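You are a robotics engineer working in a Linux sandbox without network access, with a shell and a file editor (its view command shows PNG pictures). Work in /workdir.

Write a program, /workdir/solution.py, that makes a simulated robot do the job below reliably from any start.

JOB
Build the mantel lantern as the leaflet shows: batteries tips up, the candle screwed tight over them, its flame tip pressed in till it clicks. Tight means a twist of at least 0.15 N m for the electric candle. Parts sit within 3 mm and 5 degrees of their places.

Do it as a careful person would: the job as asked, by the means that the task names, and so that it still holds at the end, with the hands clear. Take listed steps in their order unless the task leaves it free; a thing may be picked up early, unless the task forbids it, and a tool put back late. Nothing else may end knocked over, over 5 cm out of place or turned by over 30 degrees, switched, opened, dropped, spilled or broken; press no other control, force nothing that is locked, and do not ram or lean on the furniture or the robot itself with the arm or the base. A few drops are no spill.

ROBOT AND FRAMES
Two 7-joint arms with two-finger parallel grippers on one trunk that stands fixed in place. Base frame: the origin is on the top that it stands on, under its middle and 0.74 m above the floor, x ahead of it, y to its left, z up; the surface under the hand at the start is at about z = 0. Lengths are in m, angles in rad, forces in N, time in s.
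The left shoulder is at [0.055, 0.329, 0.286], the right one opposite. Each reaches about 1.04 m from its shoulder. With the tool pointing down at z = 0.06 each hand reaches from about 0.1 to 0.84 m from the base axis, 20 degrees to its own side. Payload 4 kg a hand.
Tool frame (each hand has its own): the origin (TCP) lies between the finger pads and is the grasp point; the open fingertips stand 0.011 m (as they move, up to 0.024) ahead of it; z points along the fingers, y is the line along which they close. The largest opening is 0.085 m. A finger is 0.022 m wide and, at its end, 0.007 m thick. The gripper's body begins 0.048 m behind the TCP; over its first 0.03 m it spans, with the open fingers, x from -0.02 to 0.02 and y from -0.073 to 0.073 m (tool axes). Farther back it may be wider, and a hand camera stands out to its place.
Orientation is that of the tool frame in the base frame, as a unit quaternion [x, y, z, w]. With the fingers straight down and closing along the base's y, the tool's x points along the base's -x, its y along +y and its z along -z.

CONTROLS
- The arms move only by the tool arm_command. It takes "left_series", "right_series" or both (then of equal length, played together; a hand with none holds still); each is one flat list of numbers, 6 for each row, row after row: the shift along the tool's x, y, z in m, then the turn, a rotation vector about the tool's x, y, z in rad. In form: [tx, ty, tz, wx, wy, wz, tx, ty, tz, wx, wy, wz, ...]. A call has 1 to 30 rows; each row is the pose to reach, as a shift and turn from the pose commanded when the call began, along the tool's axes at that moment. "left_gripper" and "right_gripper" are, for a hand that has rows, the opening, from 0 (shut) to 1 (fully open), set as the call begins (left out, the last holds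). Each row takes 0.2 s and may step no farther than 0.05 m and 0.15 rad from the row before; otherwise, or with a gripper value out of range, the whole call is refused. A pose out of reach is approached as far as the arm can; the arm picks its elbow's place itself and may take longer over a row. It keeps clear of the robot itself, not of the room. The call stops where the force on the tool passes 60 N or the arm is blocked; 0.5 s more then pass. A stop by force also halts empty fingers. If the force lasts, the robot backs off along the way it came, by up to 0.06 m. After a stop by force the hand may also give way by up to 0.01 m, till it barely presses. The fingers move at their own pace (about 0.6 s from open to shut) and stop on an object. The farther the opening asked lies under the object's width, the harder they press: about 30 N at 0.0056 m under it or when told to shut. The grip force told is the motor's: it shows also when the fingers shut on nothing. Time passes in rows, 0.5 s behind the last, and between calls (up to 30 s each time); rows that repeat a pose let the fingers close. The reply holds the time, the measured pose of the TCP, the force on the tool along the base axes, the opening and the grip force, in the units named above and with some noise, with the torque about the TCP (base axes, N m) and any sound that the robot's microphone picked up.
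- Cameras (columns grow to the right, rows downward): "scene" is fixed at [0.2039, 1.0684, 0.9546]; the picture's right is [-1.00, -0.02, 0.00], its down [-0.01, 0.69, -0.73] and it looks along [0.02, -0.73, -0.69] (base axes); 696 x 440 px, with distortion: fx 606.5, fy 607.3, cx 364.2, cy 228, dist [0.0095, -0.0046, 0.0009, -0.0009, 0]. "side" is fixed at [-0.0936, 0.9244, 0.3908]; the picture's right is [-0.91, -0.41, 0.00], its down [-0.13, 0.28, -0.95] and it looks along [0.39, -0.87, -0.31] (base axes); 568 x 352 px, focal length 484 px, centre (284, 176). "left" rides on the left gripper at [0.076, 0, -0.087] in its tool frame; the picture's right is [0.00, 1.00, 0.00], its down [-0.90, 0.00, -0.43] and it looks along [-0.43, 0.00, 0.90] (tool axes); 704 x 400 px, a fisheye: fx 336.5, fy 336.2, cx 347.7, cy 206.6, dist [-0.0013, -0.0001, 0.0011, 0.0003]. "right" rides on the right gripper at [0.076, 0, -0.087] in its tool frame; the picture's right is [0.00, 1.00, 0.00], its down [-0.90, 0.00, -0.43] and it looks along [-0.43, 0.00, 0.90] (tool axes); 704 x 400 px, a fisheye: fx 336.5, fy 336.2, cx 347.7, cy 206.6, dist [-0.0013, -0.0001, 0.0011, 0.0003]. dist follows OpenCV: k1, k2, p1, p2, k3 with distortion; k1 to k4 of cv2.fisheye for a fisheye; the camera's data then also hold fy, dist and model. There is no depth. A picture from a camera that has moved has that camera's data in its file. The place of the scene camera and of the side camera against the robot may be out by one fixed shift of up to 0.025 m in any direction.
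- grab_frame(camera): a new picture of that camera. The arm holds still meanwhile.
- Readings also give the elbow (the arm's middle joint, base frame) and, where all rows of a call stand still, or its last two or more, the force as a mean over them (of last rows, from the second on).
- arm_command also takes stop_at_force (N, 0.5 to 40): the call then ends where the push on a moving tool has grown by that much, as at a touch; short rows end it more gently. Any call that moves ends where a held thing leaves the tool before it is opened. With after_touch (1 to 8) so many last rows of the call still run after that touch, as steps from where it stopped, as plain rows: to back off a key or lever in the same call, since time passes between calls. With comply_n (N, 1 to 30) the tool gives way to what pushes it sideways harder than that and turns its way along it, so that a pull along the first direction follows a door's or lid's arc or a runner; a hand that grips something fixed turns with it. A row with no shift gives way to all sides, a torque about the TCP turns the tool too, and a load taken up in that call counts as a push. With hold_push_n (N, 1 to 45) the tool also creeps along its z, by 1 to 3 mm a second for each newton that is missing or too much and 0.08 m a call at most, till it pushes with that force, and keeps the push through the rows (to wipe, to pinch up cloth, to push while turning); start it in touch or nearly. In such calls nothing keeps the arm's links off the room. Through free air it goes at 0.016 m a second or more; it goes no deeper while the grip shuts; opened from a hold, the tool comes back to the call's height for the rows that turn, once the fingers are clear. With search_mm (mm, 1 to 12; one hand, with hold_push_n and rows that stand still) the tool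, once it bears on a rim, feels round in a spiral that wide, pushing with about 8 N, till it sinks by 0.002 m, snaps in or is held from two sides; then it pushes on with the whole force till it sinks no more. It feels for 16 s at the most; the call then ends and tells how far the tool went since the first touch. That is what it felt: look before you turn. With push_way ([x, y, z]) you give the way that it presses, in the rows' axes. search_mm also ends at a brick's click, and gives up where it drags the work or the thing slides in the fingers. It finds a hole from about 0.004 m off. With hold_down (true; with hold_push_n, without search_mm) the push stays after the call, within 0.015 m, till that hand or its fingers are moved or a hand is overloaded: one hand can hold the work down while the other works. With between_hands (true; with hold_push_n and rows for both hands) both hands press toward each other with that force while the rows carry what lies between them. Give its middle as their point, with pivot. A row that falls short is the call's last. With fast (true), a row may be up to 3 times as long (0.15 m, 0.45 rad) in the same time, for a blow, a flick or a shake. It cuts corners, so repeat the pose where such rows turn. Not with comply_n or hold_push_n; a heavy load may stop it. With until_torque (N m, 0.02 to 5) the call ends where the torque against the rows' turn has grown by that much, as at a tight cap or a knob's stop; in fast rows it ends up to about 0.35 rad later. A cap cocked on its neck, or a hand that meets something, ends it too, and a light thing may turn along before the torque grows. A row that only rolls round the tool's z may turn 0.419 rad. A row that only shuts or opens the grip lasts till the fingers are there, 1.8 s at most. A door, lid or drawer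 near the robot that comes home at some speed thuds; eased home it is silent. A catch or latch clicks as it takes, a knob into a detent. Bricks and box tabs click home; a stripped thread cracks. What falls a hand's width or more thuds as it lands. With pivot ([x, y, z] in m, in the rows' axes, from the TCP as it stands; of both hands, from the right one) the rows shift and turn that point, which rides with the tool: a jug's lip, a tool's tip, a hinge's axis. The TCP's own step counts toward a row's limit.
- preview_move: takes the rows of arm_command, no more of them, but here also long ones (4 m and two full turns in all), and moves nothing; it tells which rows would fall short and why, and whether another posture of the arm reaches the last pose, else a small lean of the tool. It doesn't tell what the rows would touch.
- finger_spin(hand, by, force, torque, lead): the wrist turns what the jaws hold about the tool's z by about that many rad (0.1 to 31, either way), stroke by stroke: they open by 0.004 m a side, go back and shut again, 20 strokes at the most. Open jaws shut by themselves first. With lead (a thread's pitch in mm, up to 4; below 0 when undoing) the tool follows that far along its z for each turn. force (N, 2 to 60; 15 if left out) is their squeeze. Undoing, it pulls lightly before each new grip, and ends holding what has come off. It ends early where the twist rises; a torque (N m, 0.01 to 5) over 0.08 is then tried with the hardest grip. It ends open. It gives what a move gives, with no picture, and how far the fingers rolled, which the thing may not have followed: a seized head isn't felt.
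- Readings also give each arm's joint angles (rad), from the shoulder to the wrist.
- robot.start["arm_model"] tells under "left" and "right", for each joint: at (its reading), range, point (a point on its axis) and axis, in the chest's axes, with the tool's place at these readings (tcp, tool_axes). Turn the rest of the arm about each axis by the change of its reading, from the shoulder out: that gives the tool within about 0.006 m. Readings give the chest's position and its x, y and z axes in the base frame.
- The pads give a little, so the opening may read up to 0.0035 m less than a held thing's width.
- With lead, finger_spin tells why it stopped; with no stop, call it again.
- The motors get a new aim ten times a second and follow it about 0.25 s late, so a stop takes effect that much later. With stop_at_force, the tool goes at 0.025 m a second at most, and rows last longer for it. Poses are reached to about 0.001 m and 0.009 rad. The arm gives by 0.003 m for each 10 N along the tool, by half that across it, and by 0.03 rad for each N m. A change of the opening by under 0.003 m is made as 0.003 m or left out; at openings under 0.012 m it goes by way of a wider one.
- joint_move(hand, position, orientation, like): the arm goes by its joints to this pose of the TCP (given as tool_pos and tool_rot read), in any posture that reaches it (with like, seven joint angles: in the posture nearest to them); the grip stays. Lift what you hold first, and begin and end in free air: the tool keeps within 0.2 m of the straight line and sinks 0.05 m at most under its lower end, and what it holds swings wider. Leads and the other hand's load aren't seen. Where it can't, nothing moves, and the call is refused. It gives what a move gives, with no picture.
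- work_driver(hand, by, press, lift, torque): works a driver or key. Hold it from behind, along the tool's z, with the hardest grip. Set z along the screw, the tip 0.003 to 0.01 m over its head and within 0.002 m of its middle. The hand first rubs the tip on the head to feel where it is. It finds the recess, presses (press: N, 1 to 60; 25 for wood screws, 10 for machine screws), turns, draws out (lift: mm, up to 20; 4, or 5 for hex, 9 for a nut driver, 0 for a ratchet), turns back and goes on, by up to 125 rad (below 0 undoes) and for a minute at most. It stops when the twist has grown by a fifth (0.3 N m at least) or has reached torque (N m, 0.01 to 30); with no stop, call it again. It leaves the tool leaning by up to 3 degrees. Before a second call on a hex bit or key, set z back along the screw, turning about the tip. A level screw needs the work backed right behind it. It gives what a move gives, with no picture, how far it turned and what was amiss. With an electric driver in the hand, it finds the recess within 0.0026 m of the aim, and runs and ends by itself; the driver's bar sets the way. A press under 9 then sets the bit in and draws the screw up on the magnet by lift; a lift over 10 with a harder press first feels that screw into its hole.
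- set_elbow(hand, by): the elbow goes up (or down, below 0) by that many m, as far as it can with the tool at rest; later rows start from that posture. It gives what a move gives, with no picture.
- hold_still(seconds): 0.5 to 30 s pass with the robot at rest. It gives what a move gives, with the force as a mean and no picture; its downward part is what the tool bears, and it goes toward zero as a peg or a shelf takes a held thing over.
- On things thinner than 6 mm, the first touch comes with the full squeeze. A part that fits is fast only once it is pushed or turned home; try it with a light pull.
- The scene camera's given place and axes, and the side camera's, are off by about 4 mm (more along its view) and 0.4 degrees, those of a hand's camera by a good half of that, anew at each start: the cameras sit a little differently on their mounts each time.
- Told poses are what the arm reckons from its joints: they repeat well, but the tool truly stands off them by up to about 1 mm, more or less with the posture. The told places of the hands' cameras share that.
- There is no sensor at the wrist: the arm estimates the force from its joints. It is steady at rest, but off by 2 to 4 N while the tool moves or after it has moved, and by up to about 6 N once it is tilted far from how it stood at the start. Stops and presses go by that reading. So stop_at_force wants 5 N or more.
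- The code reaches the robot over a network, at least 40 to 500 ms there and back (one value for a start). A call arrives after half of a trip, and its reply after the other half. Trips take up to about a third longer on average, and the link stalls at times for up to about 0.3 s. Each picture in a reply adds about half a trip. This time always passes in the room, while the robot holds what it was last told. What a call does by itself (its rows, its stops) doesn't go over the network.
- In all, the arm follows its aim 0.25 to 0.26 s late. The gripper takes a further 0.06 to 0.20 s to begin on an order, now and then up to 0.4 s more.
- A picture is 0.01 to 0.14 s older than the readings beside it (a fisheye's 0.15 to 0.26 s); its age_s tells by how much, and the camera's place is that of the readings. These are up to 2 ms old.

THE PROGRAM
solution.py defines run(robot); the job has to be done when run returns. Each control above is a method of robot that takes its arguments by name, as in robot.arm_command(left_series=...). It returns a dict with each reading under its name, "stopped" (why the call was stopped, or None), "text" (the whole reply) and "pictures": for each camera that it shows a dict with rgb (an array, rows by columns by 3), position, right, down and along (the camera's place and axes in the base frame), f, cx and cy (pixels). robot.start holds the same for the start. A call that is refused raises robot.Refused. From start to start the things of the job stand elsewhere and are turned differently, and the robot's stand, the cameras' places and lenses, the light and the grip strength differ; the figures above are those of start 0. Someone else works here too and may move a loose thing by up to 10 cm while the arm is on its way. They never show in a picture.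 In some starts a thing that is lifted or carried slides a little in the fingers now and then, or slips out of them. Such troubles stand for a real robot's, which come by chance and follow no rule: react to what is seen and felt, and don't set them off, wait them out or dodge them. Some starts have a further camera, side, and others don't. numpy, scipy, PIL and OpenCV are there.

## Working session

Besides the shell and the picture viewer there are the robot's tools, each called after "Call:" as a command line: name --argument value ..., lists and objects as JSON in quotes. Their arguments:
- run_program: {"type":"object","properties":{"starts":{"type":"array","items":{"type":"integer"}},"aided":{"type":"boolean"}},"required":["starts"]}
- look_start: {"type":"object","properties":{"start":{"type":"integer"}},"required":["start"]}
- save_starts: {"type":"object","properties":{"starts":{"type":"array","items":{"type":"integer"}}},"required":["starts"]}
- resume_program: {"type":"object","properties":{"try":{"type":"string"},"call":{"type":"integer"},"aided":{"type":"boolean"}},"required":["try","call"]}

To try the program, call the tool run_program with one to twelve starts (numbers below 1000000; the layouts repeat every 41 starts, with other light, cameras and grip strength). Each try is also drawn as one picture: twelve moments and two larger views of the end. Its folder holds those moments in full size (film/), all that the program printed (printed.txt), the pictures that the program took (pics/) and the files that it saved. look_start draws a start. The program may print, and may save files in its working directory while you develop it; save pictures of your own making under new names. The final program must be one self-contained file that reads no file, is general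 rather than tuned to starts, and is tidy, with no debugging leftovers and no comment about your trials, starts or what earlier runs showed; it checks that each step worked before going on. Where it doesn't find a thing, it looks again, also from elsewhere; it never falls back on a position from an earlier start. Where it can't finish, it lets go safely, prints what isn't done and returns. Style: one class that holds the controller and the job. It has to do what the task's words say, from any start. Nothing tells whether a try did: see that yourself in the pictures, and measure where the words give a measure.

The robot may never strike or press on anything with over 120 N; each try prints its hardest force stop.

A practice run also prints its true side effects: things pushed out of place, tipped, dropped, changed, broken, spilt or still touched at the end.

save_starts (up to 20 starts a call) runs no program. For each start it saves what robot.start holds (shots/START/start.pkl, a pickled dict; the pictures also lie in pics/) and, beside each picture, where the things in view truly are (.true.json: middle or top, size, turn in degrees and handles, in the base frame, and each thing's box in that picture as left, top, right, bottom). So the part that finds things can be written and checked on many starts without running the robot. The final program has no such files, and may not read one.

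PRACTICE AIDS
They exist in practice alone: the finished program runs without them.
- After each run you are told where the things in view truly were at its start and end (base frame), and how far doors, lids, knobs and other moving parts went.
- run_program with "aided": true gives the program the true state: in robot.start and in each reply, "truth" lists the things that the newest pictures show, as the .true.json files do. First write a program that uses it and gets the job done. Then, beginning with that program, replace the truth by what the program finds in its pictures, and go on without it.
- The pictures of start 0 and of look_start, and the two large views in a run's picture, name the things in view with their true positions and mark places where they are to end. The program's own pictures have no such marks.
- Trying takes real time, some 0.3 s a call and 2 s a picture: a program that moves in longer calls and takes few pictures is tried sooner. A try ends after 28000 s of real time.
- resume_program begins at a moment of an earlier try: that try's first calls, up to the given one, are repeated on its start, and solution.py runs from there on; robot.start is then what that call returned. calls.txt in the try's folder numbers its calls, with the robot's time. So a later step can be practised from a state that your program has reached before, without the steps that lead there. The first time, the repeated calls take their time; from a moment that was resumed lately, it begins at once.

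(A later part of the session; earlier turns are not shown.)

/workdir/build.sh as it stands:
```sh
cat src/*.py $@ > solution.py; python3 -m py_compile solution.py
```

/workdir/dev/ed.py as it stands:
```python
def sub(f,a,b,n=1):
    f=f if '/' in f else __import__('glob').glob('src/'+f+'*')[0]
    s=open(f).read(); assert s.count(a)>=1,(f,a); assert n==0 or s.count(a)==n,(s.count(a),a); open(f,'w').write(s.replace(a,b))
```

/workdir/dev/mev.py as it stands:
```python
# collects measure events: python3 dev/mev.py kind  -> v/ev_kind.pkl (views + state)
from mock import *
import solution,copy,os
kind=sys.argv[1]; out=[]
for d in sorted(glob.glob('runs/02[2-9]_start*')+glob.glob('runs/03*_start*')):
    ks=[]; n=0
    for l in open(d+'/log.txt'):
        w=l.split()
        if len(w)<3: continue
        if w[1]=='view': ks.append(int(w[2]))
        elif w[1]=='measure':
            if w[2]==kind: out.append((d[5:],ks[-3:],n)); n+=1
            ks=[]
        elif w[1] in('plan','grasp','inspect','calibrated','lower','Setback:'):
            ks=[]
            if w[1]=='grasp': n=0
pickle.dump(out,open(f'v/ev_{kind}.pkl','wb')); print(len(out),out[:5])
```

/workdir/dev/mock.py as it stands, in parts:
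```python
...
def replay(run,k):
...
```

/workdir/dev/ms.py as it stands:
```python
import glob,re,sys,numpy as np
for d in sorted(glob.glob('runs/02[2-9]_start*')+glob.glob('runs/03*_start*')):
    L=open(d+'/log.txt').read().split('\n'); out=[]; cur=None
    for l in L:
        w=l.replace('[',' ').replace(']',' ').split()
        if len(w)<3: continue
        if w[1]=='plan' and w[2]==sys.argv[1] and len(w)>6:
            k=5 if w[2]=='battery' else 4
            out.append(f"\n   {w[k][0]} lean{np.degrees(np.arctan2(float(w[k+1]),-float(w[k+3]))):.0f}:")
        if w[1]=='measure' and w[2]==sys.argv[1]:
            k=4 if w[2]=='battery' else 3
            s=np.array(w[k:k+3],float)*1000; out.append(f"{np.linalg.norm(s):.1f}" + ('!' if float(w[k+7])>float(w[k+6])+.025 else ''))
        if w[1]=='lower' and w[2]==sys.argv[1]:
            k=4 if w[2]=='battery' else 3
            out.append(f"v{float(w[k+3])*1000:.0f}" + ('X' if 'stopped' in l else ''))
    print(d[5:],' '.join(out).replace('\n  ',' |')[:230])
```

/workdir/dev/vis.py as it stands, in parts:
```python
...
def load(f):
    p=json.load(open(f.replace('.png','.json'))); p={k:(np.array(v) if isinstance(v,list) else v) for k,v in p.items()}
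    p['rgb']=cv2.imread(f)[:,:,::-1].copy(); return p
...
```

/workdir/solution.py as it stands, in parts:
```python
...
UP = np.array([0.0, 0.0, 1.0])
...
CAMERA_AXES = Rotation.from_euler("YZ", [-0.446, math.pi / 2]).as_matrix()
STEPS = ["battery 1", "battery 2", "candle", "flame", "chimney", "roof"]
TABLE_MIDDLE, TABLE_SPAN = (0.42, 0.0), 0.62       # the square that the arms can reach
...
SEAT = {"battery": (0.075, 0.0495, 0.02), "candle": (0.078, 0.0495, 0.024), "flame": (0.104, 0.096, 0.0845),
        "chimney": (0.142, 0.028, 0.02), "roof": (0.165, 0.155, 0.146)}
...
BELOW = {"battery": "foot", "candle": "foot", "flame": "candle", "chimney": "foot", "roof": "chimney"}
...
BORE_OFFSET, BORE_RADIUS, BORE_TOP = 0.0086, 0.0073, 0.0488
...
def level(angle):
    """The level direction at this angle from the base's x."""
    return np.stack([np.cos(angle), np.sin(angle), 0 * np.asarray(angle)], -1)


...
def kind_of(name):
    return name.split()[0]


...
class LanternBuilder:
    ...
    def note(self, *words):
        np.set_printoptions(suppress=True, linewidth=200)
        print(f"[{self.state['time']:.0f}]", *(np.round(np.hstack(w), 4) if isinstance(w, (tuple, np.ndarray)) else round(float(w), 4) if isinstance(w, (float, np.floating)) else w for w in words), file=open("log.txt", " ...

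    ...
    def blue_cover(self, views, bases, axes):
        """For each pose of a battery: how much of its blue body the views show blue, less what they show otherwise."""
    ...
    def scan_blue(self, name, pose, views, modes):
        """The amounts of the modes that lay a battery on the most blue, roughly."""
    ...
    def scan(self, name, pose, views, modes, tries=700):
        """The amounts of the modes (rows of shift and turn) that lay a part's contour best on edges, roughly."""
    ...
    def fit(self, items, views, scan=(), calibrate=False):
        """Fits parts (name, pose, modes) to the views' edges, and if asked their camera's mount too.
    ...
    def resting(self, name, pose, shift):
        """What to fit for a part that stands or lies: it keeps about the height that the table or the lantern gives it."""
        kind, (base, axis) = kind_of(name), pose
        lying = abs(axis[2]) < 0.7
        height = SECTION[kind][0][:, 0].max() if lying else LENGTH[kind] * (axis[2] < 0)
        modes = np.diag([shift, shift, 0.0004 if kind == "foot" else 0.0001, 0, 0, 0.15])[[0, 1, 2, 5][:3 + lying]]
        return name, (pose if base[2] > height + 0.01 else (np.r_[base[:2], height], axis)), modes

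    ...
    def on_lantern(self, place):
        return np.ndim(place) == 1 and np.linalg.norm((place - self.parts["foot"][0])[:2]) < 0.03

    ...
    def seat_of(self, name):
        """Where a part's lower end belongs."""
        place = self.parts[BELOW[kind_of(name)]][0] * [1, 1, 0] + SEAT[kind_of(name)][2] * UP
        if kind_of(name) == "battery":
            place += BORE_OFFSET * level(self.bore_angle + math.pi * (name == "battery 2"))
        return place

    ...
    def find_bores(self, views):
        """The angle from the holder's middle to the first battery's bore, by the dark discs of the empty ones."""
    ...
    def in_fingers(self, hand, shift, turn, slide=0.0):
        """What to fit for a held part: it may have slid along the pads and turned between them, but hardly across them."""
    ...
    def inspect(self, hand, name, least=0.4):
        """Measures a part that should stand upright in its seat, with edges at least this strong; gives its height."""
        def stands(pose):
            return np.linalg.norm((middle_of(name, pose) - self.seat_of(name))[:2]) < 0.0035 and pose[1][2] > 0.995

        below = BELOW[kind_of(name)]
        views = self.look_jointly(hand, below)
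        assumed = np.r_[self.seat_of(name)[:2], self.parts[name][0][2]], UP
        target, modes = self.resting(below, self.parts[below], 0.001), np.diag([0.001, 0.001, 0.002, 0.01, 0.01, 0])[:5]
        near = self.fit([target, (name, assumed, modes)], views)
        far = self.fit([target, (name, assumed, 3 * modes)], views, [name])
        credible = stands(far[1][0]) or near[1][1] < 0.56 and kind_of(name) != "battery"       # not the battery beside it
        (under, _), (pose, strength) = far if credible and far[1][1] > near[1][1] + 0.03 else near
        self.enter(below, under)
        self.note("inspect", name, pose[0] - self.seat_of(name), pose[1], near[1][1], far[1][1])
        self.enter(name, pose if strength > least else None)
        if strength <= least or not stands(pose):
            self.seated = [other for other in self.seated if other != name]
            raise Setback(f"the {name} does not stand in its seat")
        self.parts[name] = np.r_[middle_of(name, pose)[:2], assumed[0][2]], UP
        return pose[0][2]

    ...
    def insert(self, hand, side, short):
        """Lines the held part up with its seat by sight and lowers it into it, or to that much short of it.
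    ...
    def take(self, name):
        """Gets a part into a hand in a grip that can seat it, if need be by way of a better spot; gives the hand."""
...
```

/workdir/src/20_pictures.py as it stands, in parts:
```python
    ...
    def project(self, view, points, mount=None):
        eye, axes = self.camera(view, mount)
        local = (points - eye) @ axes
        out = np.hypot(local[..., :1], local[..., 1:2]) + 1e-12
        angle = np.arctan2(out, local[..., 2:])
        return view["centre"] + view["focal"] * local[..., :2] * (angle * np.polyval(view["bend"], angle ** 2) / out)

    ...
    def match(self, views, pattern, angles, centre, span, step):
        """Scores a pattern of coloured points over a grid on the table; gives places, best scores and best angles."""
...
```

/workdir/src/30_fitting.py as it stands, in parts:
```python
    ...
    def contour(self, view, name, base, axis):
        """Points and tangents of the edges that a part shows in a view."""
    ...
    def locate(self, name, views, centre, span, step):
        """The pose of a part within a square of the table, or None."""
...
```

```bash
cd /workdir && cat > dev/cmp.sh <<'E'
paste <(cut -c1-150 v/o1.txt | sed 's/first=\[[^]]*\]//; s/off=\[[^]]*\]//; s/_start/_/') <(sed 's/.*lean *[-0-9]* //; s/first=\[[^]]*\]//' v/o2.txt) | tr -s ' ' | cut -c1-170
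E
sh dev/cmp.sh
```

```text
022_1 n0 lean 74 d=[-1.4 -0.2 0.7] [0.3 0.3 0.2 0.2]	d=[-1.4 -0.2 0.7] off=[-2. 0.3] [0.3 0.3 0.2 0.2]
022_1 n1 lean 74 d=[-0.5 0.1 -0.1] [4.6 0.5 0.5 0.5]	d=[-0.4 0.1 0.3] off=[-0.4 0.4] [0.2 0.1 0. 0.5]
022_1 n2 lean 74 d=[0.1 0.1 0.7] [0.1 0.1 0.1 0.1]	d=[0.1 0.1 0.8] off=[-0.6 -0.6] [0.1 0.1 0.1 0.1]
022_1 n3 lean 73 d=[ 0.1 -0. 0.7] [0. 0.1 0.1 0.1]	d=[ 0.1 -0. 0.7] off=[-0.2 -0.6] [0. 0.1 0.1 0. ]
022_1 n0 lean 30 d=[-1. -0.1 0. ] [1.4 1.5 1.5 1.6]	d=[-1. -0.1 0. ] off=[-0.7 -1.5] [1.4 1.5 1.5 1.5]
022_1 n1 lean 29 d=[-0.4 -0.3 0.3] [4.2 4.1 4.3 3.9]	d=[-2.4 -0.1 4.1] off=[ 0.1 -0.1] [0.1 2.9 0.1 0.1]
022_2 n0 lean -15 d=[ 1. -0. 1.1] [0.3 1.2 0.3 0.3]	d=[ 1. -0. 1.1] off=[1.1 1.1] [0.3 1.2 0.3 0.3]
022_2 n1 lean -16 d=[0. 0.1 0.4] [0.2 0.9 0.1 1.8]	d=[0. 0.1 0.4] off=[-0.4 0.4] [0.2 0.9 1.1 1.9]
022_2 n0 lean 30 d=[-1.4 0.2 0.1] [0.3 0.5 0.3 0.5]	d=[-0.3 0.2 0.7] off=[1. 0.] [1.6 1.7 1.7 1.4]
022_2 n1 lean 31 d=[-0.7 -0. 0.6] [3.3 2.7 3.9 0.3]	d=[ 0.5 -0. 0.3] off=[-0.8 1.4] [0.3 1.4 3.8 3.4]
024_1 n0 lean 74 d=[-0.5 -0. -1. ] [1.9 0.8 2. 1.2]	d=[-0.5 -0. -1. ] off=[ 1.7 -0.8] [1.9 0.8 2. 1.2]
024_1 n1 lean 75 d=[-3. 0. 1.1] [1.5 0.7 1.6 2.1]	d=[-3.1 0. 1. ] off=[-0.5 0.4] [0.5 0. 7.1 2.3]
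024_1 n2 lean 75 d=[0.1 0.1 0.2] [1. 2.2 1.8 2.7]	d=[0.2 0.1 0.1] off=[-1.5 1.4] [1.3 2.3 1.9 2.7]
024_1 n0 lean 30 d=[ 0. -0.1 -0.1] [2.7 1. 1. 1. ]	d=[ 0.1 -0.1 -0.3] off=[-0.3 -1.2] [1.3 1.3 1.2 1.4]
024_1 n1 lean 29 d=[-0.6 -0.2 0.5] [2.6 1.1 2.5 3.1]	d=[-0.7 -0.1 0.6] off=[0.2 1. ] [2.5 0.4 3.1 2.4]
025_23 n0 lean 30 d=[ 0.3 -0.4 -0.6] [0.6 1.7 0.4 0.7]	d=[ 0.5 -0.2 -0. ] off=[0.5 0.2] [0.2 0.1 0.3 0.1]
025_23 n1 lean 30 d=[-1.8 -0. -1. ] [7.1 0.4 0.5 0.7]	d=[-0.2 0.1 0.6] off=[ 0.5 -1.4] [0.3 0.7 0.2 0.8]
025_23 n2 lean 33 d=[-0.3 -0.1 -0.1] [3.2 3.4 4.3 3.7]	d=[0.1 0.1 0.7] off=[-0.4 -0.6] [0.6 6.4 2.3 2.5]
025_23 n3 lean 33 d=[-0. 0. 0.1] [0.6 3.2 2.8 1.4]	d=[0.9 0.2 1.4] off=[-0.4 -3. ] [0.9 0.5 0.9 0.5]
025_23 n0 lean -0 d=[0. 0.2 0.4] [0.2 0.2 0.1 0.2]	d=[0. 0.2 0.4] off=[0.5 0.5] [0.2 0.2 0.3 0.2]
025_23 n1 lean -1 d=[-0.1 -0.1 -0.1] [1.8 1.5 1.9 0. ]	d=[-0.1 -0.1 -0.1] off=[-0.8 0.3] [1.8 1.6 0.1 0.1]
025_28 n0 lean 0 d=[0.7 0.2 0.3] [0.1 0.1 0.2 0.1]	d=[0.7 0.2 0.3] off=[-0.8 -0. ] [0.1 0.1 0.2 0.1]
025_28 n1 lean -1 d=[-0.3 -0.1 0.4] [0.1 6.5 4.7 1.2]	d=[-0.3 -0. 0.2] off=[0.6 0.1] [0.3 0.4 0.4 1. ]
025_28 n0 lean 45 d=[-0.7 0.1 -0.3] [0.2 0.9 0.2 0.1]	d=[-0.7 0.1 -0.1] off=[-0.3 -0.4] [0.1 0.8 0.2 0.1]
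025_28 n1 lean 46 d=[-1.9 -0.2 0.4] [0.2 7.4 7.1 1.9]	d=[-1.1 -0.2 0.6] off=[-0.3 0.2] [0.8 0.5 0.5 1.2]
025_28 n2 lean 39 d=[-1.1 0. 1.8] [6.5 0.7 0.7 0.5]	d=[-0.6 0.2 -5.3] off=[ 2.3 -3.4] [0.6 1. 1.1 1.8]
025_28 n3 lean 39 d=[-0.8 0.2 -8.4] [0.2 0.2 0.2 0.1]	d=[-1.2 0.2 -7.5] off=[ 1.3 -4.7] [1. 1. 1. 0.]
025_29 n0 lean 0 d=[-0.2 -0.1 0.7] [0.2 0.8 0.8 0.6]	d=[-0.3 -0. 0.7] off=[-0.7 -0. ] [0.2 0.8 0.8 0.6]
025_29 n1 lean -0 d=[0.1 0. 0.5] [2.6 2.6 2.6 0.3]	d=[0.1 0. 0.7] off=[-0.1 0. ] [0.2 0.1 0.1 0.3]
025_29 n0 lean -0 d=[-0. 0.3 0.6] [0.3 0.8 0.9 0.6]	d=[-0. 0.3 0.6] off=[-0.4 -0.7] [0.3 0.8 0.9 0.6]
025_29 n1 lean -1 d=[-0.2 -0.3 0.5] [0.1 0.2 0.2 0.3]	d=[-0.1 -0.3 0.6] off=[0.2 0.7] [0.2 0.3 0.2 0.3]
bad [52 28] of 124	bad [41 9] of 124
```

```bash
cd /workdir && (OMP_NUM_THREADS=1 RIM=-1 LAM=0 python3 dev/t11.py battery all 1 0 > v/o1.txt 2>/tmp/err1 &  OMP_NUM_THREADS=1 python3 dev/t11.py battery all 1 0 > v/o2.txt 2>/tmp/err; wait); cat > dev/cmp2.py <<'E'
import re,numpy as np
def rd(f):
    out=[]
    for l in open(f):
        m=re.match(r'(\S+) n(\d) lean *(\S+) d=\[(.*?)\] first=\[(.*?)\] off=\[(.*?)\]',l)
        if m: out.append((m[1],int(m[2]),float(m[3]),*[np.array(m[k].split(),float) for k in(4,5,6)]))
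    return out
A,B=rd('v/o1.txt'),rd('v/o2.txt')
for X in(A,B):
    print('n1 vs first rms',np.sqrt(np.mean([x[4]**2 for x in X if x[1]==1 and abs(x[2])<20],0)).round(2),np.sqrt(np.mean([x[4]**2 for x in X if x[1]==1 and abs(x[2])>20],0)).round(2))
for a,b in zip(A,B):
    if np.linalg.norm(a[3]-b[3])>.7: print(a[:3],a[3],b[3])
print(len(A))
E
python3 dev/cmp2.py; tail -2 /tmp/err
```

```text
n1 vs first rms [0.22 0.12 0.49] [1.29 0.17 2.24]
n1 vs first rms [0.24 0.11 0.52] [1.18 0.11 0.58]
('022_start2', 0, 30.0) [-1.4  0.2  0.1] [-0.4  0.2  0.7]
('022_start2', 1, 31.0) [-0.8 -0.   0.6] [ 0.5 -0.   0.3]
('025_start23', 1, 30.0) [-1.7 -0.  -1. ] [-0.2  0.1  0.6]
('025_start28', 1, 46.0) [ 1.4 -0.3  6.5] [-1.1 -0.2  0.6]
124
```

```bash
cd /workdir && python3 - <<'E'
import sys; sys.path.insert(0,'dev')
from ed import sub
sub('00','''import os
LAM, RIM = float(os.environ.get("LAM", 0.3)), float(os.environ.get("RIM", 0.0015))
''','')
sub('30','> RIM','> 0.0015')
sub('50','''        if kind_of(name) == "battery":
            _, pose, modes = self.in_fingers(hand, 0.006, 0.05)
            slide = self.scan_blue(name, pose, views[:-1], modes[:2]) @ modes[:2, :3]
            fits.append(self.fit([target, self.in_fingers(hand, 0.002, 0.08, slide)], views, [name]))
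        elif max(fit[1][1] for fit in fits) < 0.58:
            _, pose, modes = self.in_fingers(hand, 0.012, 0)
            slide = self.scan(name, pose, views, modes[:2], 2000) @ modes[:2, :3]
            fits.append(self.fit([target, self.in_fingers(hand, 0.003, 0.1, slide)], views, [name]))
        merits = np.array([fit[1][1] for fit in fits]) - [0, 0.025, 0.05][:len(fits)]
        if kind_of(name) == "battery":
            merits += LAM * self.blue_cover(views[:-1], *np.swapaxes([fit[1][0] for fit in fits], 0, 1))
''','''        if blue or max(fit[1][1] for fit in fits) < 0.58:
            _, pose, modes = self.in_fingers(hand, 0.007 if blue else 0.012, 0)
            amounts = self.scan_blue(name, pose, views[:-1], modes[:2]) if blue else self.scan(name, pose, views, modes[:2], 2000)
            fits.append(self.fit([target, self.in_fingers(hand, 0.0025, 0.09, amounts @ modes[:2, :3])], views, [name]))
        merits = np.array([fit[1][1] - 0.025 * k for k, fit in enumerate(fits)])
        if blue:
            merits += 0.3 * self.blue_cover(views[:-1], *np.swapaxes([fit[1][0] for fit in fits], 0, 1))
''')
sub('50','''        below = BELOW[kind_of(name)]
        views, (place, axes) =''','''        below, blue = BELOW[kind_of(name)], kind_of(name) == "battery"
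        views, (place, axes) =''')
sub('50','''        """The angle from the holder's middle to the first battery's bore, by the dark discs of the empty ones."""
        angles, spokes = np.radians(np.arange(-5, 365, 0.5)), level(np.arange(24) * math.pi / 12)
        base, score = self.parts["foot"][0] + BORE_TOP * UP, np.zeros(len(angles))
        for view, sign in itertools.product(views, (-1,) if "battery 1" in self.seated else (-1, 1)):
''','''        """Finds the angle from the holder's middle to the first battery's bore, by the two dark discs."""
        angles, spokes = np.radians(np.arange(-5, 185, 0.5)), level(np.arange(24) * math.pi / 12)
        base, score = self.parts["foot"][0] + BORE_TOP * UP, np.zeros(len(angles))
        for view, sign in itertools.product(views, (-1, 1)):
''')
sub('50','''        return angles[np.convolve(score, np.hanning(9), "same").argmax()]
''','''        self.bore_angle, self.bores_known = angles[np.convolve(score, np.hanning(9), "same").argmax()], True
        if "battery 1" in self.seated:
            first, second = (self.fit([self.resting("battery 1", (self.seat_of(name), UP), 0.0005)], views)[0][1]
                             for name in STEPS[:2])
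            self.note("which bore", first, second)
            self.bore_angle += math.pi * (second > first)
            self.parts["battery 1"] = self.seat_of("battery 1"), UP
''')
sub('50','''        self.bore_angle, self.bores_known = self.find_bores(views), True
        self.note("bores", math.degrees(self.bore_angle))
        if "battery 1" in self.seated:
            self.parts["battery 1"] = self.seat_of("battery 1"), UP
''','''        self.find_bores(views)
        self.note("bores", math.degrees(self.bore_angle))
''')
sub('60','''            self.parts[name][0][2] = height
            raise''','''            self.parts[name][0][2] = height
            if kind_of(name) == "battery":                    # it is wedged and has to come out again
                self.seated.remove(name)
                self.take(name)
            raise''')
E
./build.sh; cat > dev/t13.py <<'E'
from mock import *
from solution import *
import copy
V=[]
for k in range(54,59): b,v=replay('025_start28',k); V.append(v)
b.find_bores(V); print(np.degrees(b.bore_angle),b.parts['battery 1']); ang=b.bore_angle; p1=b.parts['battery 1']
V=[]
for k in (66,67): b,v=replay('025_start28',k); V.append(v)
b.bore_angle=ang; b.parts['battery 1']=p1; b.parts['battery 2']=b.seat_of('battery 2'),UP
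q=list(V); b.look=lambda h:q.pop(0)
try: print(b.inspect('right','battery 2'))
except Setback as s: print(s)
for dz in np.arange(0,.032,.003):
    r=b.fit([('battery 2',(b.seat_of('battery 2')+dz*UP,UP),np.diag([.001,.001,.002,.02,.02,0])[:5])],V)[0]; print(round(dz,3),r[0][0]-b.seat_of('battery 2'),r[0][1],round(r[1],3))
E
python3 dev/t13.py 2>/tmp/err | cut -c1-150; tail -3 /tmp/err; grep -h "inspect battery" runs/02[2-5]*/log.txt | tr -d '[]' | awk '{print $7*1000, $11, $12}' | sort -n | tr '\n' ';' | cut -c1-1500
```

```text
which bore 0.7280009090153495 0.40690689395414664
103.0 (array([ 0.2154, -0.3374,  0.02  ]), array([0., 0., 1.]))
register foot left [ 0.0004 -0.0008 -0.0001] 0.7121996324554629 246
register foot right [-0.0003  0.0002  0.0003] 0.7121504133710495 130
inspect battery 2 [ 0.0009 -0.0021 -0.0054] [ 0.0019 -0.0011  1.    ] 0.6334860918040459 0.627408720200529
0.014556954279351757
0.0 [ 0.0002 -0.0004 -0.0035] [0.0099 0.0038 0.9999] 0.667
0.003 [ 0.0006 -0.0008  0.0036] [0.0104 0.0075 0.9999] 0.646
0.006 [ 0.0005 -0.0008  0.0045] [0.0108 0.0093 0.9999] 0.649
0.009 [ 0.0006 -0.0006  0.0055] [0.0077 0.0092 0.9999] 0.645
0.012 [ 0.0009 -0.0007  0.012 ] [0.0125 0.0003 0.9999] 0.613
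0.015 [ 0.0007 -0.0006  0.013 ] [0.0145 0.0027 0.9999] 0.613
0.018 [ 0.0003 -0.0001  0.018 ] [0.017  0.0092 0.9998] 0.584
0.021 [ 0.0003 -0.      0.019 ] [0.0148 0.0146 0.9998] 0.587
0.024 [ 0.0004 -0.0002  0.026 ] [0.0087 0.0241 0.9997] 0.493
0.027 [ 0.0004 -0.0001  0.0268] [0.008  0.0243 0.9997] 0.494
0.03 [ 0.0004 -0.0001  0.0277] [0.0059 0.0278 0.9996] 0.495
-0.9 0.7782 0.7792;-0.8 0.6923 0.7113;-0.8 0.694 0.6962;-0.8 0.7356 0.7354;-0.8 0.8021 0.8025;-0.7 0.6634 0.6658;-0.7 0.6843 0.6859;-0.7 0.7396 0.7401;-0.7 0.7773 0.7745;-0.6 0.6168 0.6183;-0.6 0.6435 0.6469;-0.6 0.6499 0.6523;-0.6 0.7226 0.7221;-0.6 0.7376 0.7258;-0.6 0.7427 0.7414;-0.6 0.7477 0.7479;-0.6 0.7543 0.7553;-0.5 0.6373 0.6379;-0.5 0.6755 0.6759;-0.5 0.6802 0.6837;-0.5 0.7104 0.7122;-0.5 0.7127 0.714;-0.5 0.7222 0.7235;-0.5 0.7342 0.7358;-0.5 0.741 0.7487;-0.5 0.7463 0.7469;-0.5 0.7558 0.7567;-0.5 0.7566 0.7564;-0.5 0.7579 0.7564;-0.5 0.7597 0.7586;-0.4 0.6103 0.6123;-0.4 0.6401 0.6413;-0.4 0.6848 0.6829;-0.4 0.6854 0.6893;-0.4 0.686 0.6875;-0.4 0.7005 0.6975;-0.4 0.7042 0.7069;-0.4 0.7218 0.7247;-0.4 0.7296 0.7308;-0.4 0.733 0.7247;-0.4 0.7794 0.7797;-0.3 0.652 0.6523;-0.3 0.6546 0.6511;-0.3 0.6733 0.6793;-0.3 0.685 0.6864;-0.3 0.6851 0.6872;-0.3 0.6948 0.695;-0.3 0.7064 0.7025;-0.3 0.7206 0.72;-0.3 0.7275 0.7297;-0.3 0.7469 0.7477;-0.2 0.6114 0.6173;-0.2 0.6651 0.6664;-0.2 0.6689 0.6714;-0.2 0.7016 0.7043;-0.2 0.7173 0.7193;-0.2 0.7211 0.7216;-0.2 0.7468 0.7459;-0.2 0.7495 0.7463;-0.1 0.6323 0.6373;-0.1 0.7188 0.7183;0 0.7046 0.7042;
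```

```bash
cd /workdir && python3 - <<'E'
import sys; sys.path.insert(0,'dev')
from ed import sub
sub('50','''        assumed = np.r_[self.seat_of(name)[:2], self.parts[name][0][2]], UP
''','''        assumed = np.r_[self.seat_of(name)[:2], self.parts[name][0][2]], UP
        if kind_of(name) == "battery":                        # its blue tells how far it stands out of the bore
            bases = self.seat_of(name) + np.arange(0, 0.028, 0.001)[:, None] * UP
            assumed = bases[(self.blue_cover(views, bases, 0 * bases + UP) - 10 * bases[:, 2]).argmax()], UP
            self.note("blue height", assumed[0][2])
''')
s=open('dev/mev.py').read()
s=s.replace("elif w[1]=='measure':","elif w[1]==(sys.argv[2] if len(sys.argv)>2 else 'measure'):").replace("in('plan',","in('measure','plan',").replace("v/ev_{kind}.pkl","v/ev_{kind}{''.join(sys.argv[2:])}.pkl").replace("f'v/ev_{kind}{''.join(sys.argv[2:])}.pkl'","'v/ev_'+''.join(sys.argv[1:])+'.pkl'")
open('dev/mev.py','w').write(s)
E
./build.sh; python3 dev/t13.py 2>/tmp/err | cut -c1-150 | head -7; python3 dev/mev.py battery inspect | cut -c1-100; cat > dev/t14.py <<'E'
# inspect replay: python3 dev/t14.py kind [filter]
from mock import *
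from solution import *
kind=sys.argv[1]
for run,ks,n in pickle.load(open(f'v/ev_{kind}inspect.pkl','rb')):
    if len(sys.argv)>2 and not any(run.endswith(f) for f in sys.argv[2].split(',')): continue
    V=[]
    for k in ks[-2:]: b,v=replay(run,k); V.append(v)
    name=kind if kind!='battery' else 'battery 2' if 'battery 1' in b.seated and b.on_lantern(b.parts.get('battery 2',[None])[0]) else 'battery 1'
    q=list(V); b.look=lambda h:q.pop(0); L=[]; b.note=lambda *w:L.append(w)
    try: r=round((b.inspect(V[-1]['hand'],name)-SEAT[kind][2])*1000,1)
    except Setback as s: r=str(s)
    i=[w for w in L if w[0]=='inspect']
    print(run[1:].replace('_start','/'),ks[-1],*[round(w[1]*1000) for w in L if w[0]=='blue height'],r,*([np.round(i[0][2][:2]*1000,1),round(i[0][4],2),round(i[0][5],2)] if i and kind!='battery' else []),end='; ',flush=True)
E
python3 dev/t14.py battery 2>/tmp/err | cut -c1-2500; tail -3 /tmp/err
```

```text
which bore 0.7280009090153495 0.40690689395414664
103.0 (array([ 0.2154, -0.3374,  0.02  ]), array([0., 0., 1.]))
register foot left [ 0.0004 -0.0008 -0.0001] 0.7121996324554629 246
register foot right [-0.0003  0.0002  0.0003] 0.7121504133710495 130
blue height 0.02
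inspect battery 2 [ 0.0009 -0.0021 -0.0054] [ 0.0019 -0.0011  1.    ] 0.6334860918040459 0.627408720200529
0.014556954279351757
62 [('022_start0', [23, 24], 0), ('022_start1', [29, 30], 0), ('022_start1', [37, 38], 0), ('022_sta
22/0 24 20 -0.3; 22/1 30 20 -0.2; 22/1 38 20 -0.7; 22/2 24 20 -0.6; 22/2 32 20 -0.7; 22/5 24 20 -0.5; 22/5 32 20 -0.3; 22/7 24 20 -0.6; 22/7 32 20 -0.6; 22/8 24 20 -0.4; 22/8 32 20 -0.4; 23/0 24 20 -0.5; 23/0 32 20 -0.5; 23/1 24 20 -0.2; 23/10 24 20 -0.3; 23/10 32 21 -0.4; 23/11 24 20 -0.8; 23/11 32 20 -0.7; 23/12 32 20 -0.4; 23/12 40 20 -0.1; 23/13 24 21 -0.3; 23/13 32 20 -0.5; 23/2 24 20 -0.5; 23/2 32 20 -0.8; 23/9 24 20 -0.1; 23/9 32 20 -0.6; 24/1 32 20 -0.4; 24/1 40 21 -0.3; 24/12 24 20 -0.6; 24/12 32 20 -0.6; 24/14 24 20 -0.5; 24/14 32 20 -0.7; 24/15 24 20 -0.4; 24/15 32 21 -0.6; 24/16 24 20 -0.2; 24/16 32 20 -0.3; 24/17 24 20 -0.4; 24/17 32 20 -0.2; 24/18 24 20 -0.5; 24/18 32 20 -0.5; 24/19 24 20 -0.5; 24/19 32 20 -0.8; 25/20 24 20 -0.0; 25/20 32 21 -0.4; 25/21 24 21 -0.4; 25/21 32 20 -0.5; 25/22 24 21 -0.4; 25/22 32 20 -0.2; 25/23 57 20 -0.9; 25/23 65 20 -0.6; 25/24 24 20 -0.2; 25/24 32 20 -0.5; 25/25 24 22 -0.1; 25/25 32 20 -0.3; 25/26 24 20 -0.4; 25/26 32 20 -0.6; 25/27 32 20 -0.2; 25/27 40 21 -0.3; 25/28 24 20 -0.3; 25/28 67 20 -0.6; 25/29 24 20 -0.3; 25/29 32 20 -0.5; 
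```

```bash
cd /workdir && cat >> dev/t13.py <<'E'
bases=b.seat_of('battery 2')+np.arange(0,.03,.003)[:,None]*UP
for v in V: print('cover',b.blue_cover([v],bases,0*bases+UP).round(2))
ims=[]
for v in V:
    P=b.seat_of('battery 2')+.045*UP; c=b.project(v,P); n=int(.08/np.linalg.norm(v['eye']-P)*336); s=330/n
    for im in (v['image'][...,::-1]*1.2,np.dstack([128+127*v['blue']*v['clear']]*3)):
        im=cv2.resize(cv2.getRectSubPix(np.ascontiguousarray(np.clip(im,0,255).astype(np.uint8)),(n,n),tuple(map(float,c))),(330,330),interpolation=cv2.INTER_CUBIC)
        for q in b.project(v,b.contour(v,'battery 2',bases[6],UP)[0]): cv2.circle(im,tuple(np.round((q-c)*s+165-.5).astype(int)),1,(0,255,0),-1)
        ims.append(im)
cv2.imwrite('v/a.png',np.hstack(ims))
E
python3 dev/t13.py 2>/tmp/err | tail -2; tail -3 /tmp/err
```

```text
cover [-0.85 -0.85 -0.82 -0.74 -0.61 -0.53 -0.53 -0.56 -0.56 -0.56]
cover [0.44 0.42 0.41 0.39 0.37 0.35 0.33 0.32 0.31 0.3 ]
```

View /workdir/v/a.png

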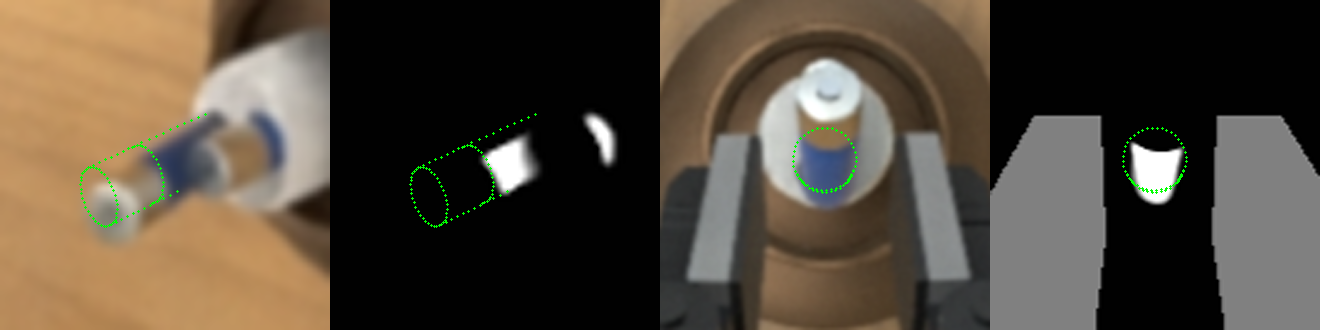

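```bash
cd /workdir && python3 - <<'E'
import sys; sys.path.insert(0,'dev')
from ed import sub
sub('50','''            assumed = bases[(self.blue_cover(views, bases, 0 * bases + UP) - 10 * bases[:, 2]).argmax()], UP
''','''            covers = np.array([self.blue_cover([view], bases, 0 * bases + UP) for view in views])
            assumed = bases[(covers - 12 * bases[:, 2]).argmax(1).max()], UP
''')
E
./build.sh; python3 dev/t13.py 2>/tmp/err | cut -c1-150 | sed -n 5,7p;  python3 dev/t14.py battery 2>/tmp/err | tr ';' '\n' | awk '{print $3"/"$4}' | tr '\n' ' '; tail -3 /tmp/err; echo; for r in 25 26; do grep -n -B9 -A12 "Setback: the chimney" runs/025_start$r/log.txt | grep -v "register\|watcher" | cut -c1-150; done
```

```text
blue height 0.037000000000000005
inspect battery 2 [ 0.0012 -0.0023  0.0151] [0.0035 0.0035 1.    ] 0.5813438133415529 0.5760442444620884
0.03509569095511618
22/-0.2 20/-0.2 20/-0.7 21/-0.5 20/-0.7 20/-0.5 20/-0.3 20/-0.6 20/-0.6 20/-0.4 21/-0.4 20/-0.5 20/-0.5 20/-0.2 21/-0.3 21/-0.4 22/-0.7 20/-0.7 20/-0.4 21/-0.1 21/-0.3 20/-0.5 20/-0.5 20/-0.8 20/-0.1 20/-0.6 20/-0.4 21/-0.3 20/-0.6 20/-0.6 20/-0.5 20/-0.7 20/-0.4 21/-0.6 20/-0.2 20/-0.3 20/-0.4 20/-0.2 20/-0.5 21/-0.4 20/-0.5 21/-0.7 21/-0.0 21/-0.4 21/-0.4 20/-0.5 21/-0.4 20/-0.2 21/-0.8 20/-0.6 20/-0.2 20/-0.5 22/-0.1 20/-0.3 20/-0.4 20/-0.6 20/-0.2 21/-0.3 21/-0.2 47/27.0 21/-0.2 20/-0.5 / 
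220-[610] measure chimney [-0.      0.     -0.0002] [ 0.283   0.006  -0.9591] 0.5556 0.523 0.523 [ 0.5956  0.0566 -0.0001] 0.7073
221-[618] lower chimney 0.021 [0.5952 0.0569 0.0205] None [-2.2  1.5 -0.4]
222-[620] lower chimney 0.017 [0.5961 0.0575 0.0193] None [-1.6  1.   2.3]
223-[623] view 75 left
224-[625] view 76 right
227-[625] inspect chimney [ 0.005  -0.0068 -0.0025] [-0.0117  0.0647  0.9978] 0.4917 0.6011
228:[625] Setback: the chimney does not stand in its seat
230-[639] view 77 left
231-[641] view 78 right
234-[641] inspect chimney [ 0.001  -0.     -0.0018] [ 0.0012 -0.0027  1.    ] 0.6612 0.6607
235-[641] plan roof 1.2887 left [ 0.  0. -1.] [0.9781 0.2079 0.    ]
236-[653] view 79 left
237-[653] refit roof [ 0.5353 -0.0729 -0.      0.      0.      1.    ] 0.6949 0.9795
238-[656] view 80 left
239-[656] refit roof [ 0.5354 -0.0729 -0.      0.      0.      1.    ] 0.6698 0.8636
240-[659] grasp [ 0.0002  0.0001 -0.0006]
211-[561] measure chimney [-0.0001 -0.0006  0.0009] [ 0.003   0.0026 -1.    ] 0.6634 0.6605 [ 0.4005 -0.0213  0.0002] 0.5868
212-[567] lower chimney 0.021 [ 0.401  -0.021   0.0213] None [ 0.6  0.6 -1.7]
213-[568] lower chimney 0.017 [ 0.4009 -0.0211  0.0183] None [-1.4  1.4 -0.2]
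214-[572] view 71 left
215-[573] view 72 right
218-[573] refit foot [ 0.3979 -0.0223 -0.      0.      0.      1.    ] 0.5879 0.6086
219-[573] inspect chimney [ 0.0027  0.0029 -0.0007] [-0.0001 -0.0002  1.    ] 0.5584 0.6691
220:[573] Setback: the chimney does not stand in its seat
222-[583] view 73 left
223-[585] view 74 right
226-[585] refit foot [ 0.3978 -0.0224  0.      0.      0.      1.    ] 0.5831 0.5595
227-[585] inspect chimney [-0.0001 -0.0001  0.0015] [0.0062 0.0028 1.    ] 0.6045 0.6983
228-[585] plan roof 1.4628 right [ 0.  0. -1.] [0.809  0.5878 0.    ]
229-[596] view 75 right
230-[596] refit roof [ 0.2517  0.0321 -0.      0.      0.      1.    ] 0.6556 0.9462
231-[601] view 76 right
232-[601] refit roof [ 0.2519  0.032  -0.      0.      0.      1.    ] 0.605 0.8727
```

```bash
cd /workdir && for r in 25 29; do grep -n -B7 -A7 "Setback: the flame" runs/025_start$r/log.txt | grep -v "register\|watcher" | cut -c1-150; grep "refit flame" runs/025_start$r/log.txt | head -3| cut -c1-150; done; for d in runs/02[45]_start*; do echo -n "$d: "; grep -h Setback $d/printed.txt | sed 's/Setback: the//' | tr '\n' ';' | cut -c1-200; echo; done
```

```text
125-[408] view 45 right
126-[408] refit flame [ 0.616  -0.14    0.0072 -0.1129 -0.9936  0.    ] 0.7629 1.0088
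127-[411] gone flame
128-[411] view 46 right
129-[411] refit flame [ 0.6232 -0.1465  0.0072 -0.1934 -0.9811  0.    ] 0.1716 0.0466
130-[411] refit flame [ 0.6144 -0.1916  0.0072  0.1971  0.9804  0.    ] 0.1279 0.0466
131-[411] refit flame [ 0.6366 -0.1945  0.0072  0.2001 -0.9798  0.    ] 0.7369 0.9492
132:[411] Setback: the flame is not where it was
133-[411] plan flame 2.7582 right [ 0.9613  0.     -0.2756] [-0. -0. -1.]
134-[417] view 47 right
135-[417] refit flame [ 0.6374 -0.1946  0.0072  0.2015 -0.9795  0.    ] 0.7448 1.0034
136-[422] view 48 right
137-[422] refit flame [ 0.6375 -0.1946  0.0072  0.1988 -0.98    0.    ] 0.7356 0.2169
138-[422] refit flame [ 0.6452 -0.2323  0.0072 -0.2025  0.9793  0.    ] 0.5444 0.2003
139-[427] grasp [-0.0001 -0.0002 -0.0022]
[36] refit flame [ 0.6155 -0.1382  0.0072 -0.111  -0.9938  0.    ] 0.6521 0.7763
[408] refit flame [ 0.616  -0.14    0.0072 -0.1129 -0.9936  0.    ] 0.7629 1.0088
[411] refit flame [ 0.6232 -0.1465  0.0072 -0.1934 -0.9811  0.    ] 0.1716 0.0466
150-[424] gone flame
151-[424] view 52 left
152-[424] refit flame [ 0.7226 -0.006   0.0072 -0.9423 -0.3349  0.    ] 0.0696 0.0466
153-[424] refit flame [ 0.6802 -0.0212  0.0072  0.9416  0.3367  0.    ] 0.0724 0.0466
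154-[424] refit flame [ 0.715   0.0379  0.0072 -0.9912 -0.1322  0.    ] 0.4385 0.2016
155-[424] refit flame [0.6736 0.0292 0.0072 0.9635 0.2679 0.    ] 0.4034 0.1974
156-[424] refit flame [ 0.5653  0.034   0.0072  0.9999 -0.016   0.    ] 0.4143 0.6822
157:[424] Setback: the flame is not where it was
158-[424] plan flame inf
159-[424] plan flame 2.7959 left [ 0.9848  0.     -0.1736] [-0. -0. -1.]
160-[445] plan flame 4.3908 left [ 0.9976  0.     -0.0698] [-0. -0. -1.]
161-[450] gone flame
162-[450] view 53 left
163-[450] refit flame [ 0.5655  0.0354  0.0072  0.9998 -0.0206  0.    ] 0.0955 0.0466
164-[450] refit flame [ 0.6104  0.0333  0.0072 -0.9993  0.0373  0.    ] 0.0847 0.0466
165-[450] refit flame [ 0.5372  0.082   0.0072 -0.1404  0.9901  0.    ] 0.4025 0.0466
166-[450] refit flame [ 0.5231  0.1255  0.0072  0.4165 -0.9091  0.    ] 0.3899 0.1798
167:[450] Setback: the flame is not where it was
168-[462] view 54 left
169-[467] view 55 left
170-[472] view 56 left
171-[472] block 0.9721 [0.638 0.092] 3.1678
172-[472] refit flame [ 0.7927 -0.0274  0.0072 -0.9728 -0.2318  0.    ] 0.7286 1.01
173-[472] plan flame 3.3176 right [ 0.9613  0.     -0.2756] [-0.  0. -1.]
174-[485] view 57 right
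[34] refit flame [ 0.7222 -0.0071  0.0072 -0.9457 -0.325   0.    ] 0.7181 0.7398
[420] refit flame [ 0.7226 -0.0058  0.0072 -0.942  -0.3355  0.    ] 0.6789 1.01
[424] refit flame [ 0.7226 -0.006   0.0072 -0.9423 -0.3349  0.    ] 0.0696 0.0466
runs/024_start1:  battery 1 slipped out of the fingers;

runs/024_start12: 
runs/024_start14: 
runs/024_start15:  roof slipped out of the fingers;

runs/024_start16: 
runs/024_start17:  roof slipped out of the fingers;

runs/024_start18: 
runs/024_start19: 
runs/025_start20:  chimney slipped out of the fingers;

runs/025_start21: 
runs/025_start22: 
runs/025_start23:  battery 1 did not go into its seat;

runs/025_start24:  roof slipped out of the fingers;

runs/025_start25:  flame is not where it was; chimney does not stand in its seat;

runs/025_start26:  chimney does not stand in its seat;

runs/025_start27:  views of the foot do not agree;

runs/025_start28:  battery 2 did not go into its seat; candle did not go into its seat; candle did not go into its seat; candle did not go into its seat;

runs/025_start29:  flame is not where it was; flame is not where it was;
```

```bash
cd /workdir && python3 - <<'E'
import sys; sys.path.insert(0,'dev')
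from ed import sub
sub('30','''    def locate(self, name, views, centre, span, step):
        """The pose of a part within a square of the table, or None."""''','''    def locate(self, name, views, centre, span, step, least=0.0):
        """The pose of a part within a square of the table, if at least that sure; or None."""''')
sub('30','''                if fitted:
                    results''','''                if fitted and fitted[1] > least:
                    results''')
sub('50','0.13, 0.002)','0.13, 0.002, 0.35)')
E
./build.sh; python3 dev/t9.py 3 8f 2>/tmp/err | tail -3 | cut -c1-150; tail -2 /tmp/err
```

```text
3  ba:r0/1.9 w3 ba:r0/1.9 w3 ca:- ca:- ca:l120/3.4 PUT1.3 ca:l55/0.7 w2 w3 fl:l80/2.8 w2 w2 ch:l-15/0.8 w2 ro:l0/1.2 w3 t23
8f  ba:r0/1.9 w2 ba:r0/1.9 w2 ca:r55/0.9 w2 w3 fl:- fl:r80/2.7 SHIFT fl:l74/3.4 w2 w2 ch:l0/0.4 w3 ro:r0/1.3 w2 t21
```

Call:
run_program --starts '[28,23,1,2,69,64]'

```text
start 28: the program ran to its end; ended at 639 s after 360 calls; force stops 0; side effects: none; picture: runs/026_start28/film.png
truly, at the start (base frame, m): lantern foot middle [0.218, -0.345, 0.025], turned 103.0 degrees; battery middle [0.119, 0.168, 0.025], turned -73.0 degrees; battery middle [0.408, 0.264, 0.025], turned -66.0 degrees; frosted glass chimney middle [0.36, -0.258, 0.068], turned 1.0 degrees; lantern roof middle [0.233, -0.122, 0.025], turned 0.0 degrees; electric candle middle [0.028, 0.117, 0.023], turned 144.0 degrees; flame tip middle [0.265, -0.219, 0.007], turned -70.0 degrees; parts block middle [0.24, 0.035, 0.009], turned -90.0 degrees; leaflet middle [0.562, -0.267, 0.133], turned -101.0 degrees
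truly, at the end (base frame, m): lantern foot middle [0.217, -0.345, 0.025], turned 101.0 degrees; battery middle [0.22, -0.354, 0.045], turned -123.0 degrees; battery middle [0.216, -0.337, 0.045], turned -120.0 degrees; frosted glass chimney middle [0.217, -0.344, 0.088], turned -60.0 degrees; lantern roof middle [0.217, -0.345, 0.171], turned -60.0 degrees; electric candle middle [0.217, -0.345, 0.058], turned -41.0 degrees; flame tip middle [0.217, -0.345, 0.107], turned 76.0 degrees; parts block middle [0.24, 0.035, 0.009], turned -90.0 degrees; leaflet middle [0.562, -0.267, 0.133], turned -101.0 degrees
The lantern is built.

start 23: the program ran to its end; ended at 781 s after 378 calls; force stops 0; side effects: none; picture: runs/026_start23/film.png
truly, at the start (base frame, m): lantern foot middle [0.425, -0.066, 0.025], turned 68.0 degrees; battery middle [0.142, -0.023, 0.025], turned -109.0 degrees; battery middle [0.357, -0.267, 0.025], turned 23.0 degrees; frosted glass chimney middle [0.551, 0.039, 0.068], turned -161.0 degrees; lantern roof middle [0.608, -0.07, 0.025], turned -147.0 degrees; electric candle middle [0.24, 0.052, 0.023], turned 48.0 degrees; flame tip middle [0.122, -0.118, 0.007], turned -55.0 degrees; leaflet middle [0.539, 0.238, 0.133], turned 13.0 degrees; parts block middle [0.265, -0.06, 0.009], turned 0.0 degrees
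truly, at the end (base frame, m): lantern foot middle [0.425, -0.066, 0.025], turned 67.0 degrees; battery middle [0.421, -0.074, 0.045], turned -22.0 degrees; battery middle [0.428, -0.058, 0.045], turned 50.0 degrees; frosted glass chimney middle [0.425, -0.065, 0.088], turned -165.0 degrees; lantern roof middle [0.426, -0.065, 0.171], turned -139.0 degrees; electric candle middle [0.425, -0.066, 0.058], turned -130.0 degrees; flame tip middle [0.425, -0.066, 0.107], turned 172.0 degrees; parts block middle [0.265, -0.06, 0.009], turned 0.0 degrees; leaflet middle [0.539, 0.238, 0.133], turned 13.0 degrees
Setback: the battery 1 is not where it was
The lantern is built.

start 1: the program ran to its end; ended at 843 s after 551 calls; force stops 0; side effects: none; picture: runs/026_start1/film.png
truly, at the start (base frame, m): lantern foot middle [0.429, 0.123, 0.025], turned 5.0 degrees; battery middle [0.67, 0.109, 0.007], turned -4.0 degrees; battery middle [0.826, -0.089, 0.025], turned -136.0 degrees; frosted glass chimney middle [0.347, -0.06, 0.068], turned 142.0 degrees; lantern roof middle [0.191, 0.138, 0.025], turned 22.0 degrees; electric candle middle [0.639, 0.218, 0.023], turned -163.0 degrees; flame tip middle [0.291, 0.14, 0.007], turned 132.0 degrees; leaflet middle [0.473, -0.287, 0.133], turned -180.0 degrees; parts block middle [0.638, 0.052, 0.009], turned 152.0 degrees
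truly, at the end (base frame, m): lantern foot middle [0.429, 0.123, 0.025], turned -2.0 degrees; battery middle [0.437, 0.123, 0.045], turned -156.0 degrees; battery middle [0.42, 0.124, 0.045], turned -143.0 degrees; frosted glass chimney middle [0.429, 0.124, 0.088], turned 166.0 degrees; lantern roof middle [0.429, 0.124, 0.171], turned -6.0 degrees; electric candle middle [0.429, 0.123, 0.058], turned -149.0 degrees; flame tip middle [0.429, 0.123, 0.107], turned -72.0 degrees; parts block middle [0.638, 0.052, 0.009], turned 152.0 degrees
Setback: the candle did not go into its seat
The lantern is built.

start 2: the program ran to its end; ended at 673 s after 353 calls; force stops 0; side effects: none; picture: runs/026_start2/film.png
truly, at the start (base frame, m): lantern foot middle [0.331, -0.157, 0.025], turned 144.0 degrees; battery middle [0.087, -0.018, 0.025], turned 87.0 degrees; battery middle [0.151, -0.292, 0.025], turned -92.0 degrees; frosted glass chimney middle [0.381, -0.431, 0.068], turned 151.0 degrees; lantern roof middle [0.269, -0.332, 0.025], turned 173.0 degrees; electric candle middle [0.293, 0.216, 0.023], turned 122.0 degrees; flame tip middle [0.138, -0.182, 0.007], turned -95.0 degrees; leaflet middle [0.563, -0.208, 0.133], turned -88.0 degrees; parts block middle [0.24, 0.035, 0.009], turned -90.0 degrees
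truly, at the end (base frame, m): lantern foot middle [0.331, -0.157, 0.025], turned 142.0 degrees; battery middle [0.337, -0.162, 0.045], turned 42.0 degrees; battery middle [0.324, -0.152, 0.045], turned -174.0 degrees; frosted glass chimney middle [0.331, -0.157, 0.088], turned -153.0 degrees; lantern roof middle [0.331, -0.158, 0.171], turned 176.0 degrees; electric candle middle [0.331, -0.157, 0.058], turned 165.0 degrees; flame tip middle [0.331, -0.157, 0.107], turned 66.0 degrees; parts block middle [0.24, 0.035, 0.009], turned -90.0 degrees; leaflet middle [0.563, -0.208, 0.133], turned -88.0 degrees
The lantern is built.

start 69: the program ran to its end; ended at 774 s after 436 calls; force stops 0; side effects: none; picture: runs/026_start69/film.png
truly, at the start (base frame, m): lantern foot middle [0.218, -0.345, 0.025], turned 103.0 degrees; battery middle [0.119, 0.168, 0.025], turned -73.0 degrees; battery middle [0.408, 0.264, 0.025], turned -66.0 degrees; frosted glass chimney middle [0.36, -0.258, 0.068], turned 1.0 degrees; lantern roof middle [0.233, -0.122, 0.025], turned 0.0 degrees; electric candle middle [0.028, 0.117, 0.023], turned 144.0 degrees; flame tip middle [0.265, -0.219, 0.007], turned -70.0 degrees; parts block middle [0.24, 0.035, 0.009], turned -90.0 degrees; leaflet middle [0.562, -0.267, 0.133], turned -101.0 degrees
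truly, at the end (base frame, m): lantern foot middle [0.218, -0.345, 0.025], turned 102.0 degrees; battery middle [0.22, -0.354, 0.045], turned -124.0 degrees; battery middle [0.216, -0.337, 0.045], turned -124.0 degrees; frosted glass chimney middle [0.217, -0.345, 0.088], turned 41.0 degrees; lantern roof middle [0.218, -0.345, 0.171], turned -55.0 degrees; electric candle middle [0.218, -0.345, 0.058], turned 149.0 degrees; flame tip middle [0.218, -0.345, 0.107], turned 74.0 degrees; parts block middle [0.24, 0.035, 0.009], turned -90.0 degrees; leaflet middle [0.562, -0.267, 0.133], turned -101.0 degrees
Setback: the candle slipped out of the fingers
Setback: the roof slipped out of the fingers
Setback: the roof slipped out of the fingers
The lantern is built.

start 64: the program ran to its end; ended at 741 s after 387 calls; force stops 0; side effects: none; picture: runs/026_start64/film.png
truly, at the start (base frame, m): lantern foot middle [0.425, -0.066, 0.025], turned 68.0 degrees; battery middle [0.142, -0.023, 0.025], turned -109.0 degrees; battery middle [0.357, -0.267, 0.025], turned 23.0 degrees; frosted glass chimney middle [0.551, 0.039, 0.068], turned -161.0 degrees; lantern roof middle [0.608, -0.07, 0.025], turned -147.0 degrees; electric candle middle [0.24, 0.052, 0.023], turned 48.0 degrees; flame tip middle [0.122, -0.118, 0.007], turned -55.0 degrees; leaflet middle [0.539, 0.238, 0.133], turned 13.0 degrees; parts block middle [0.265, -0.06, 0.009], turned 0.0 degrees
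truly, at the end (base frame, m): lantern foot middle [0.425, -0.066, 0.025], turned 67.0 degrees; battery middle [0.421, -0.073, 0.045], turned -37.0 degrees; battery middle [0.428, -0.058, 0.045], turned 51.0 degrees; frosted glass chimney middle [0.425, -0.067, 0.088], turned 174.0 degrees; lantern roof middle [0.426, -0.067, 0.171], turned -159.0 degrees; electric candle middle [0.425, -0.066, 0.058], turned -131.0 degrees; flame tip middle [0.425, -0.066, 0.107], turned 170.0 degrees; parts block middle [0.265, -0.06, 0.009], turned 0.0 degrees; leaflet middle [0.539, 0.238, 0.133], turned 13.0 degrees
Setback: the chimney slipped out of the fingers
The lantern is built.
```

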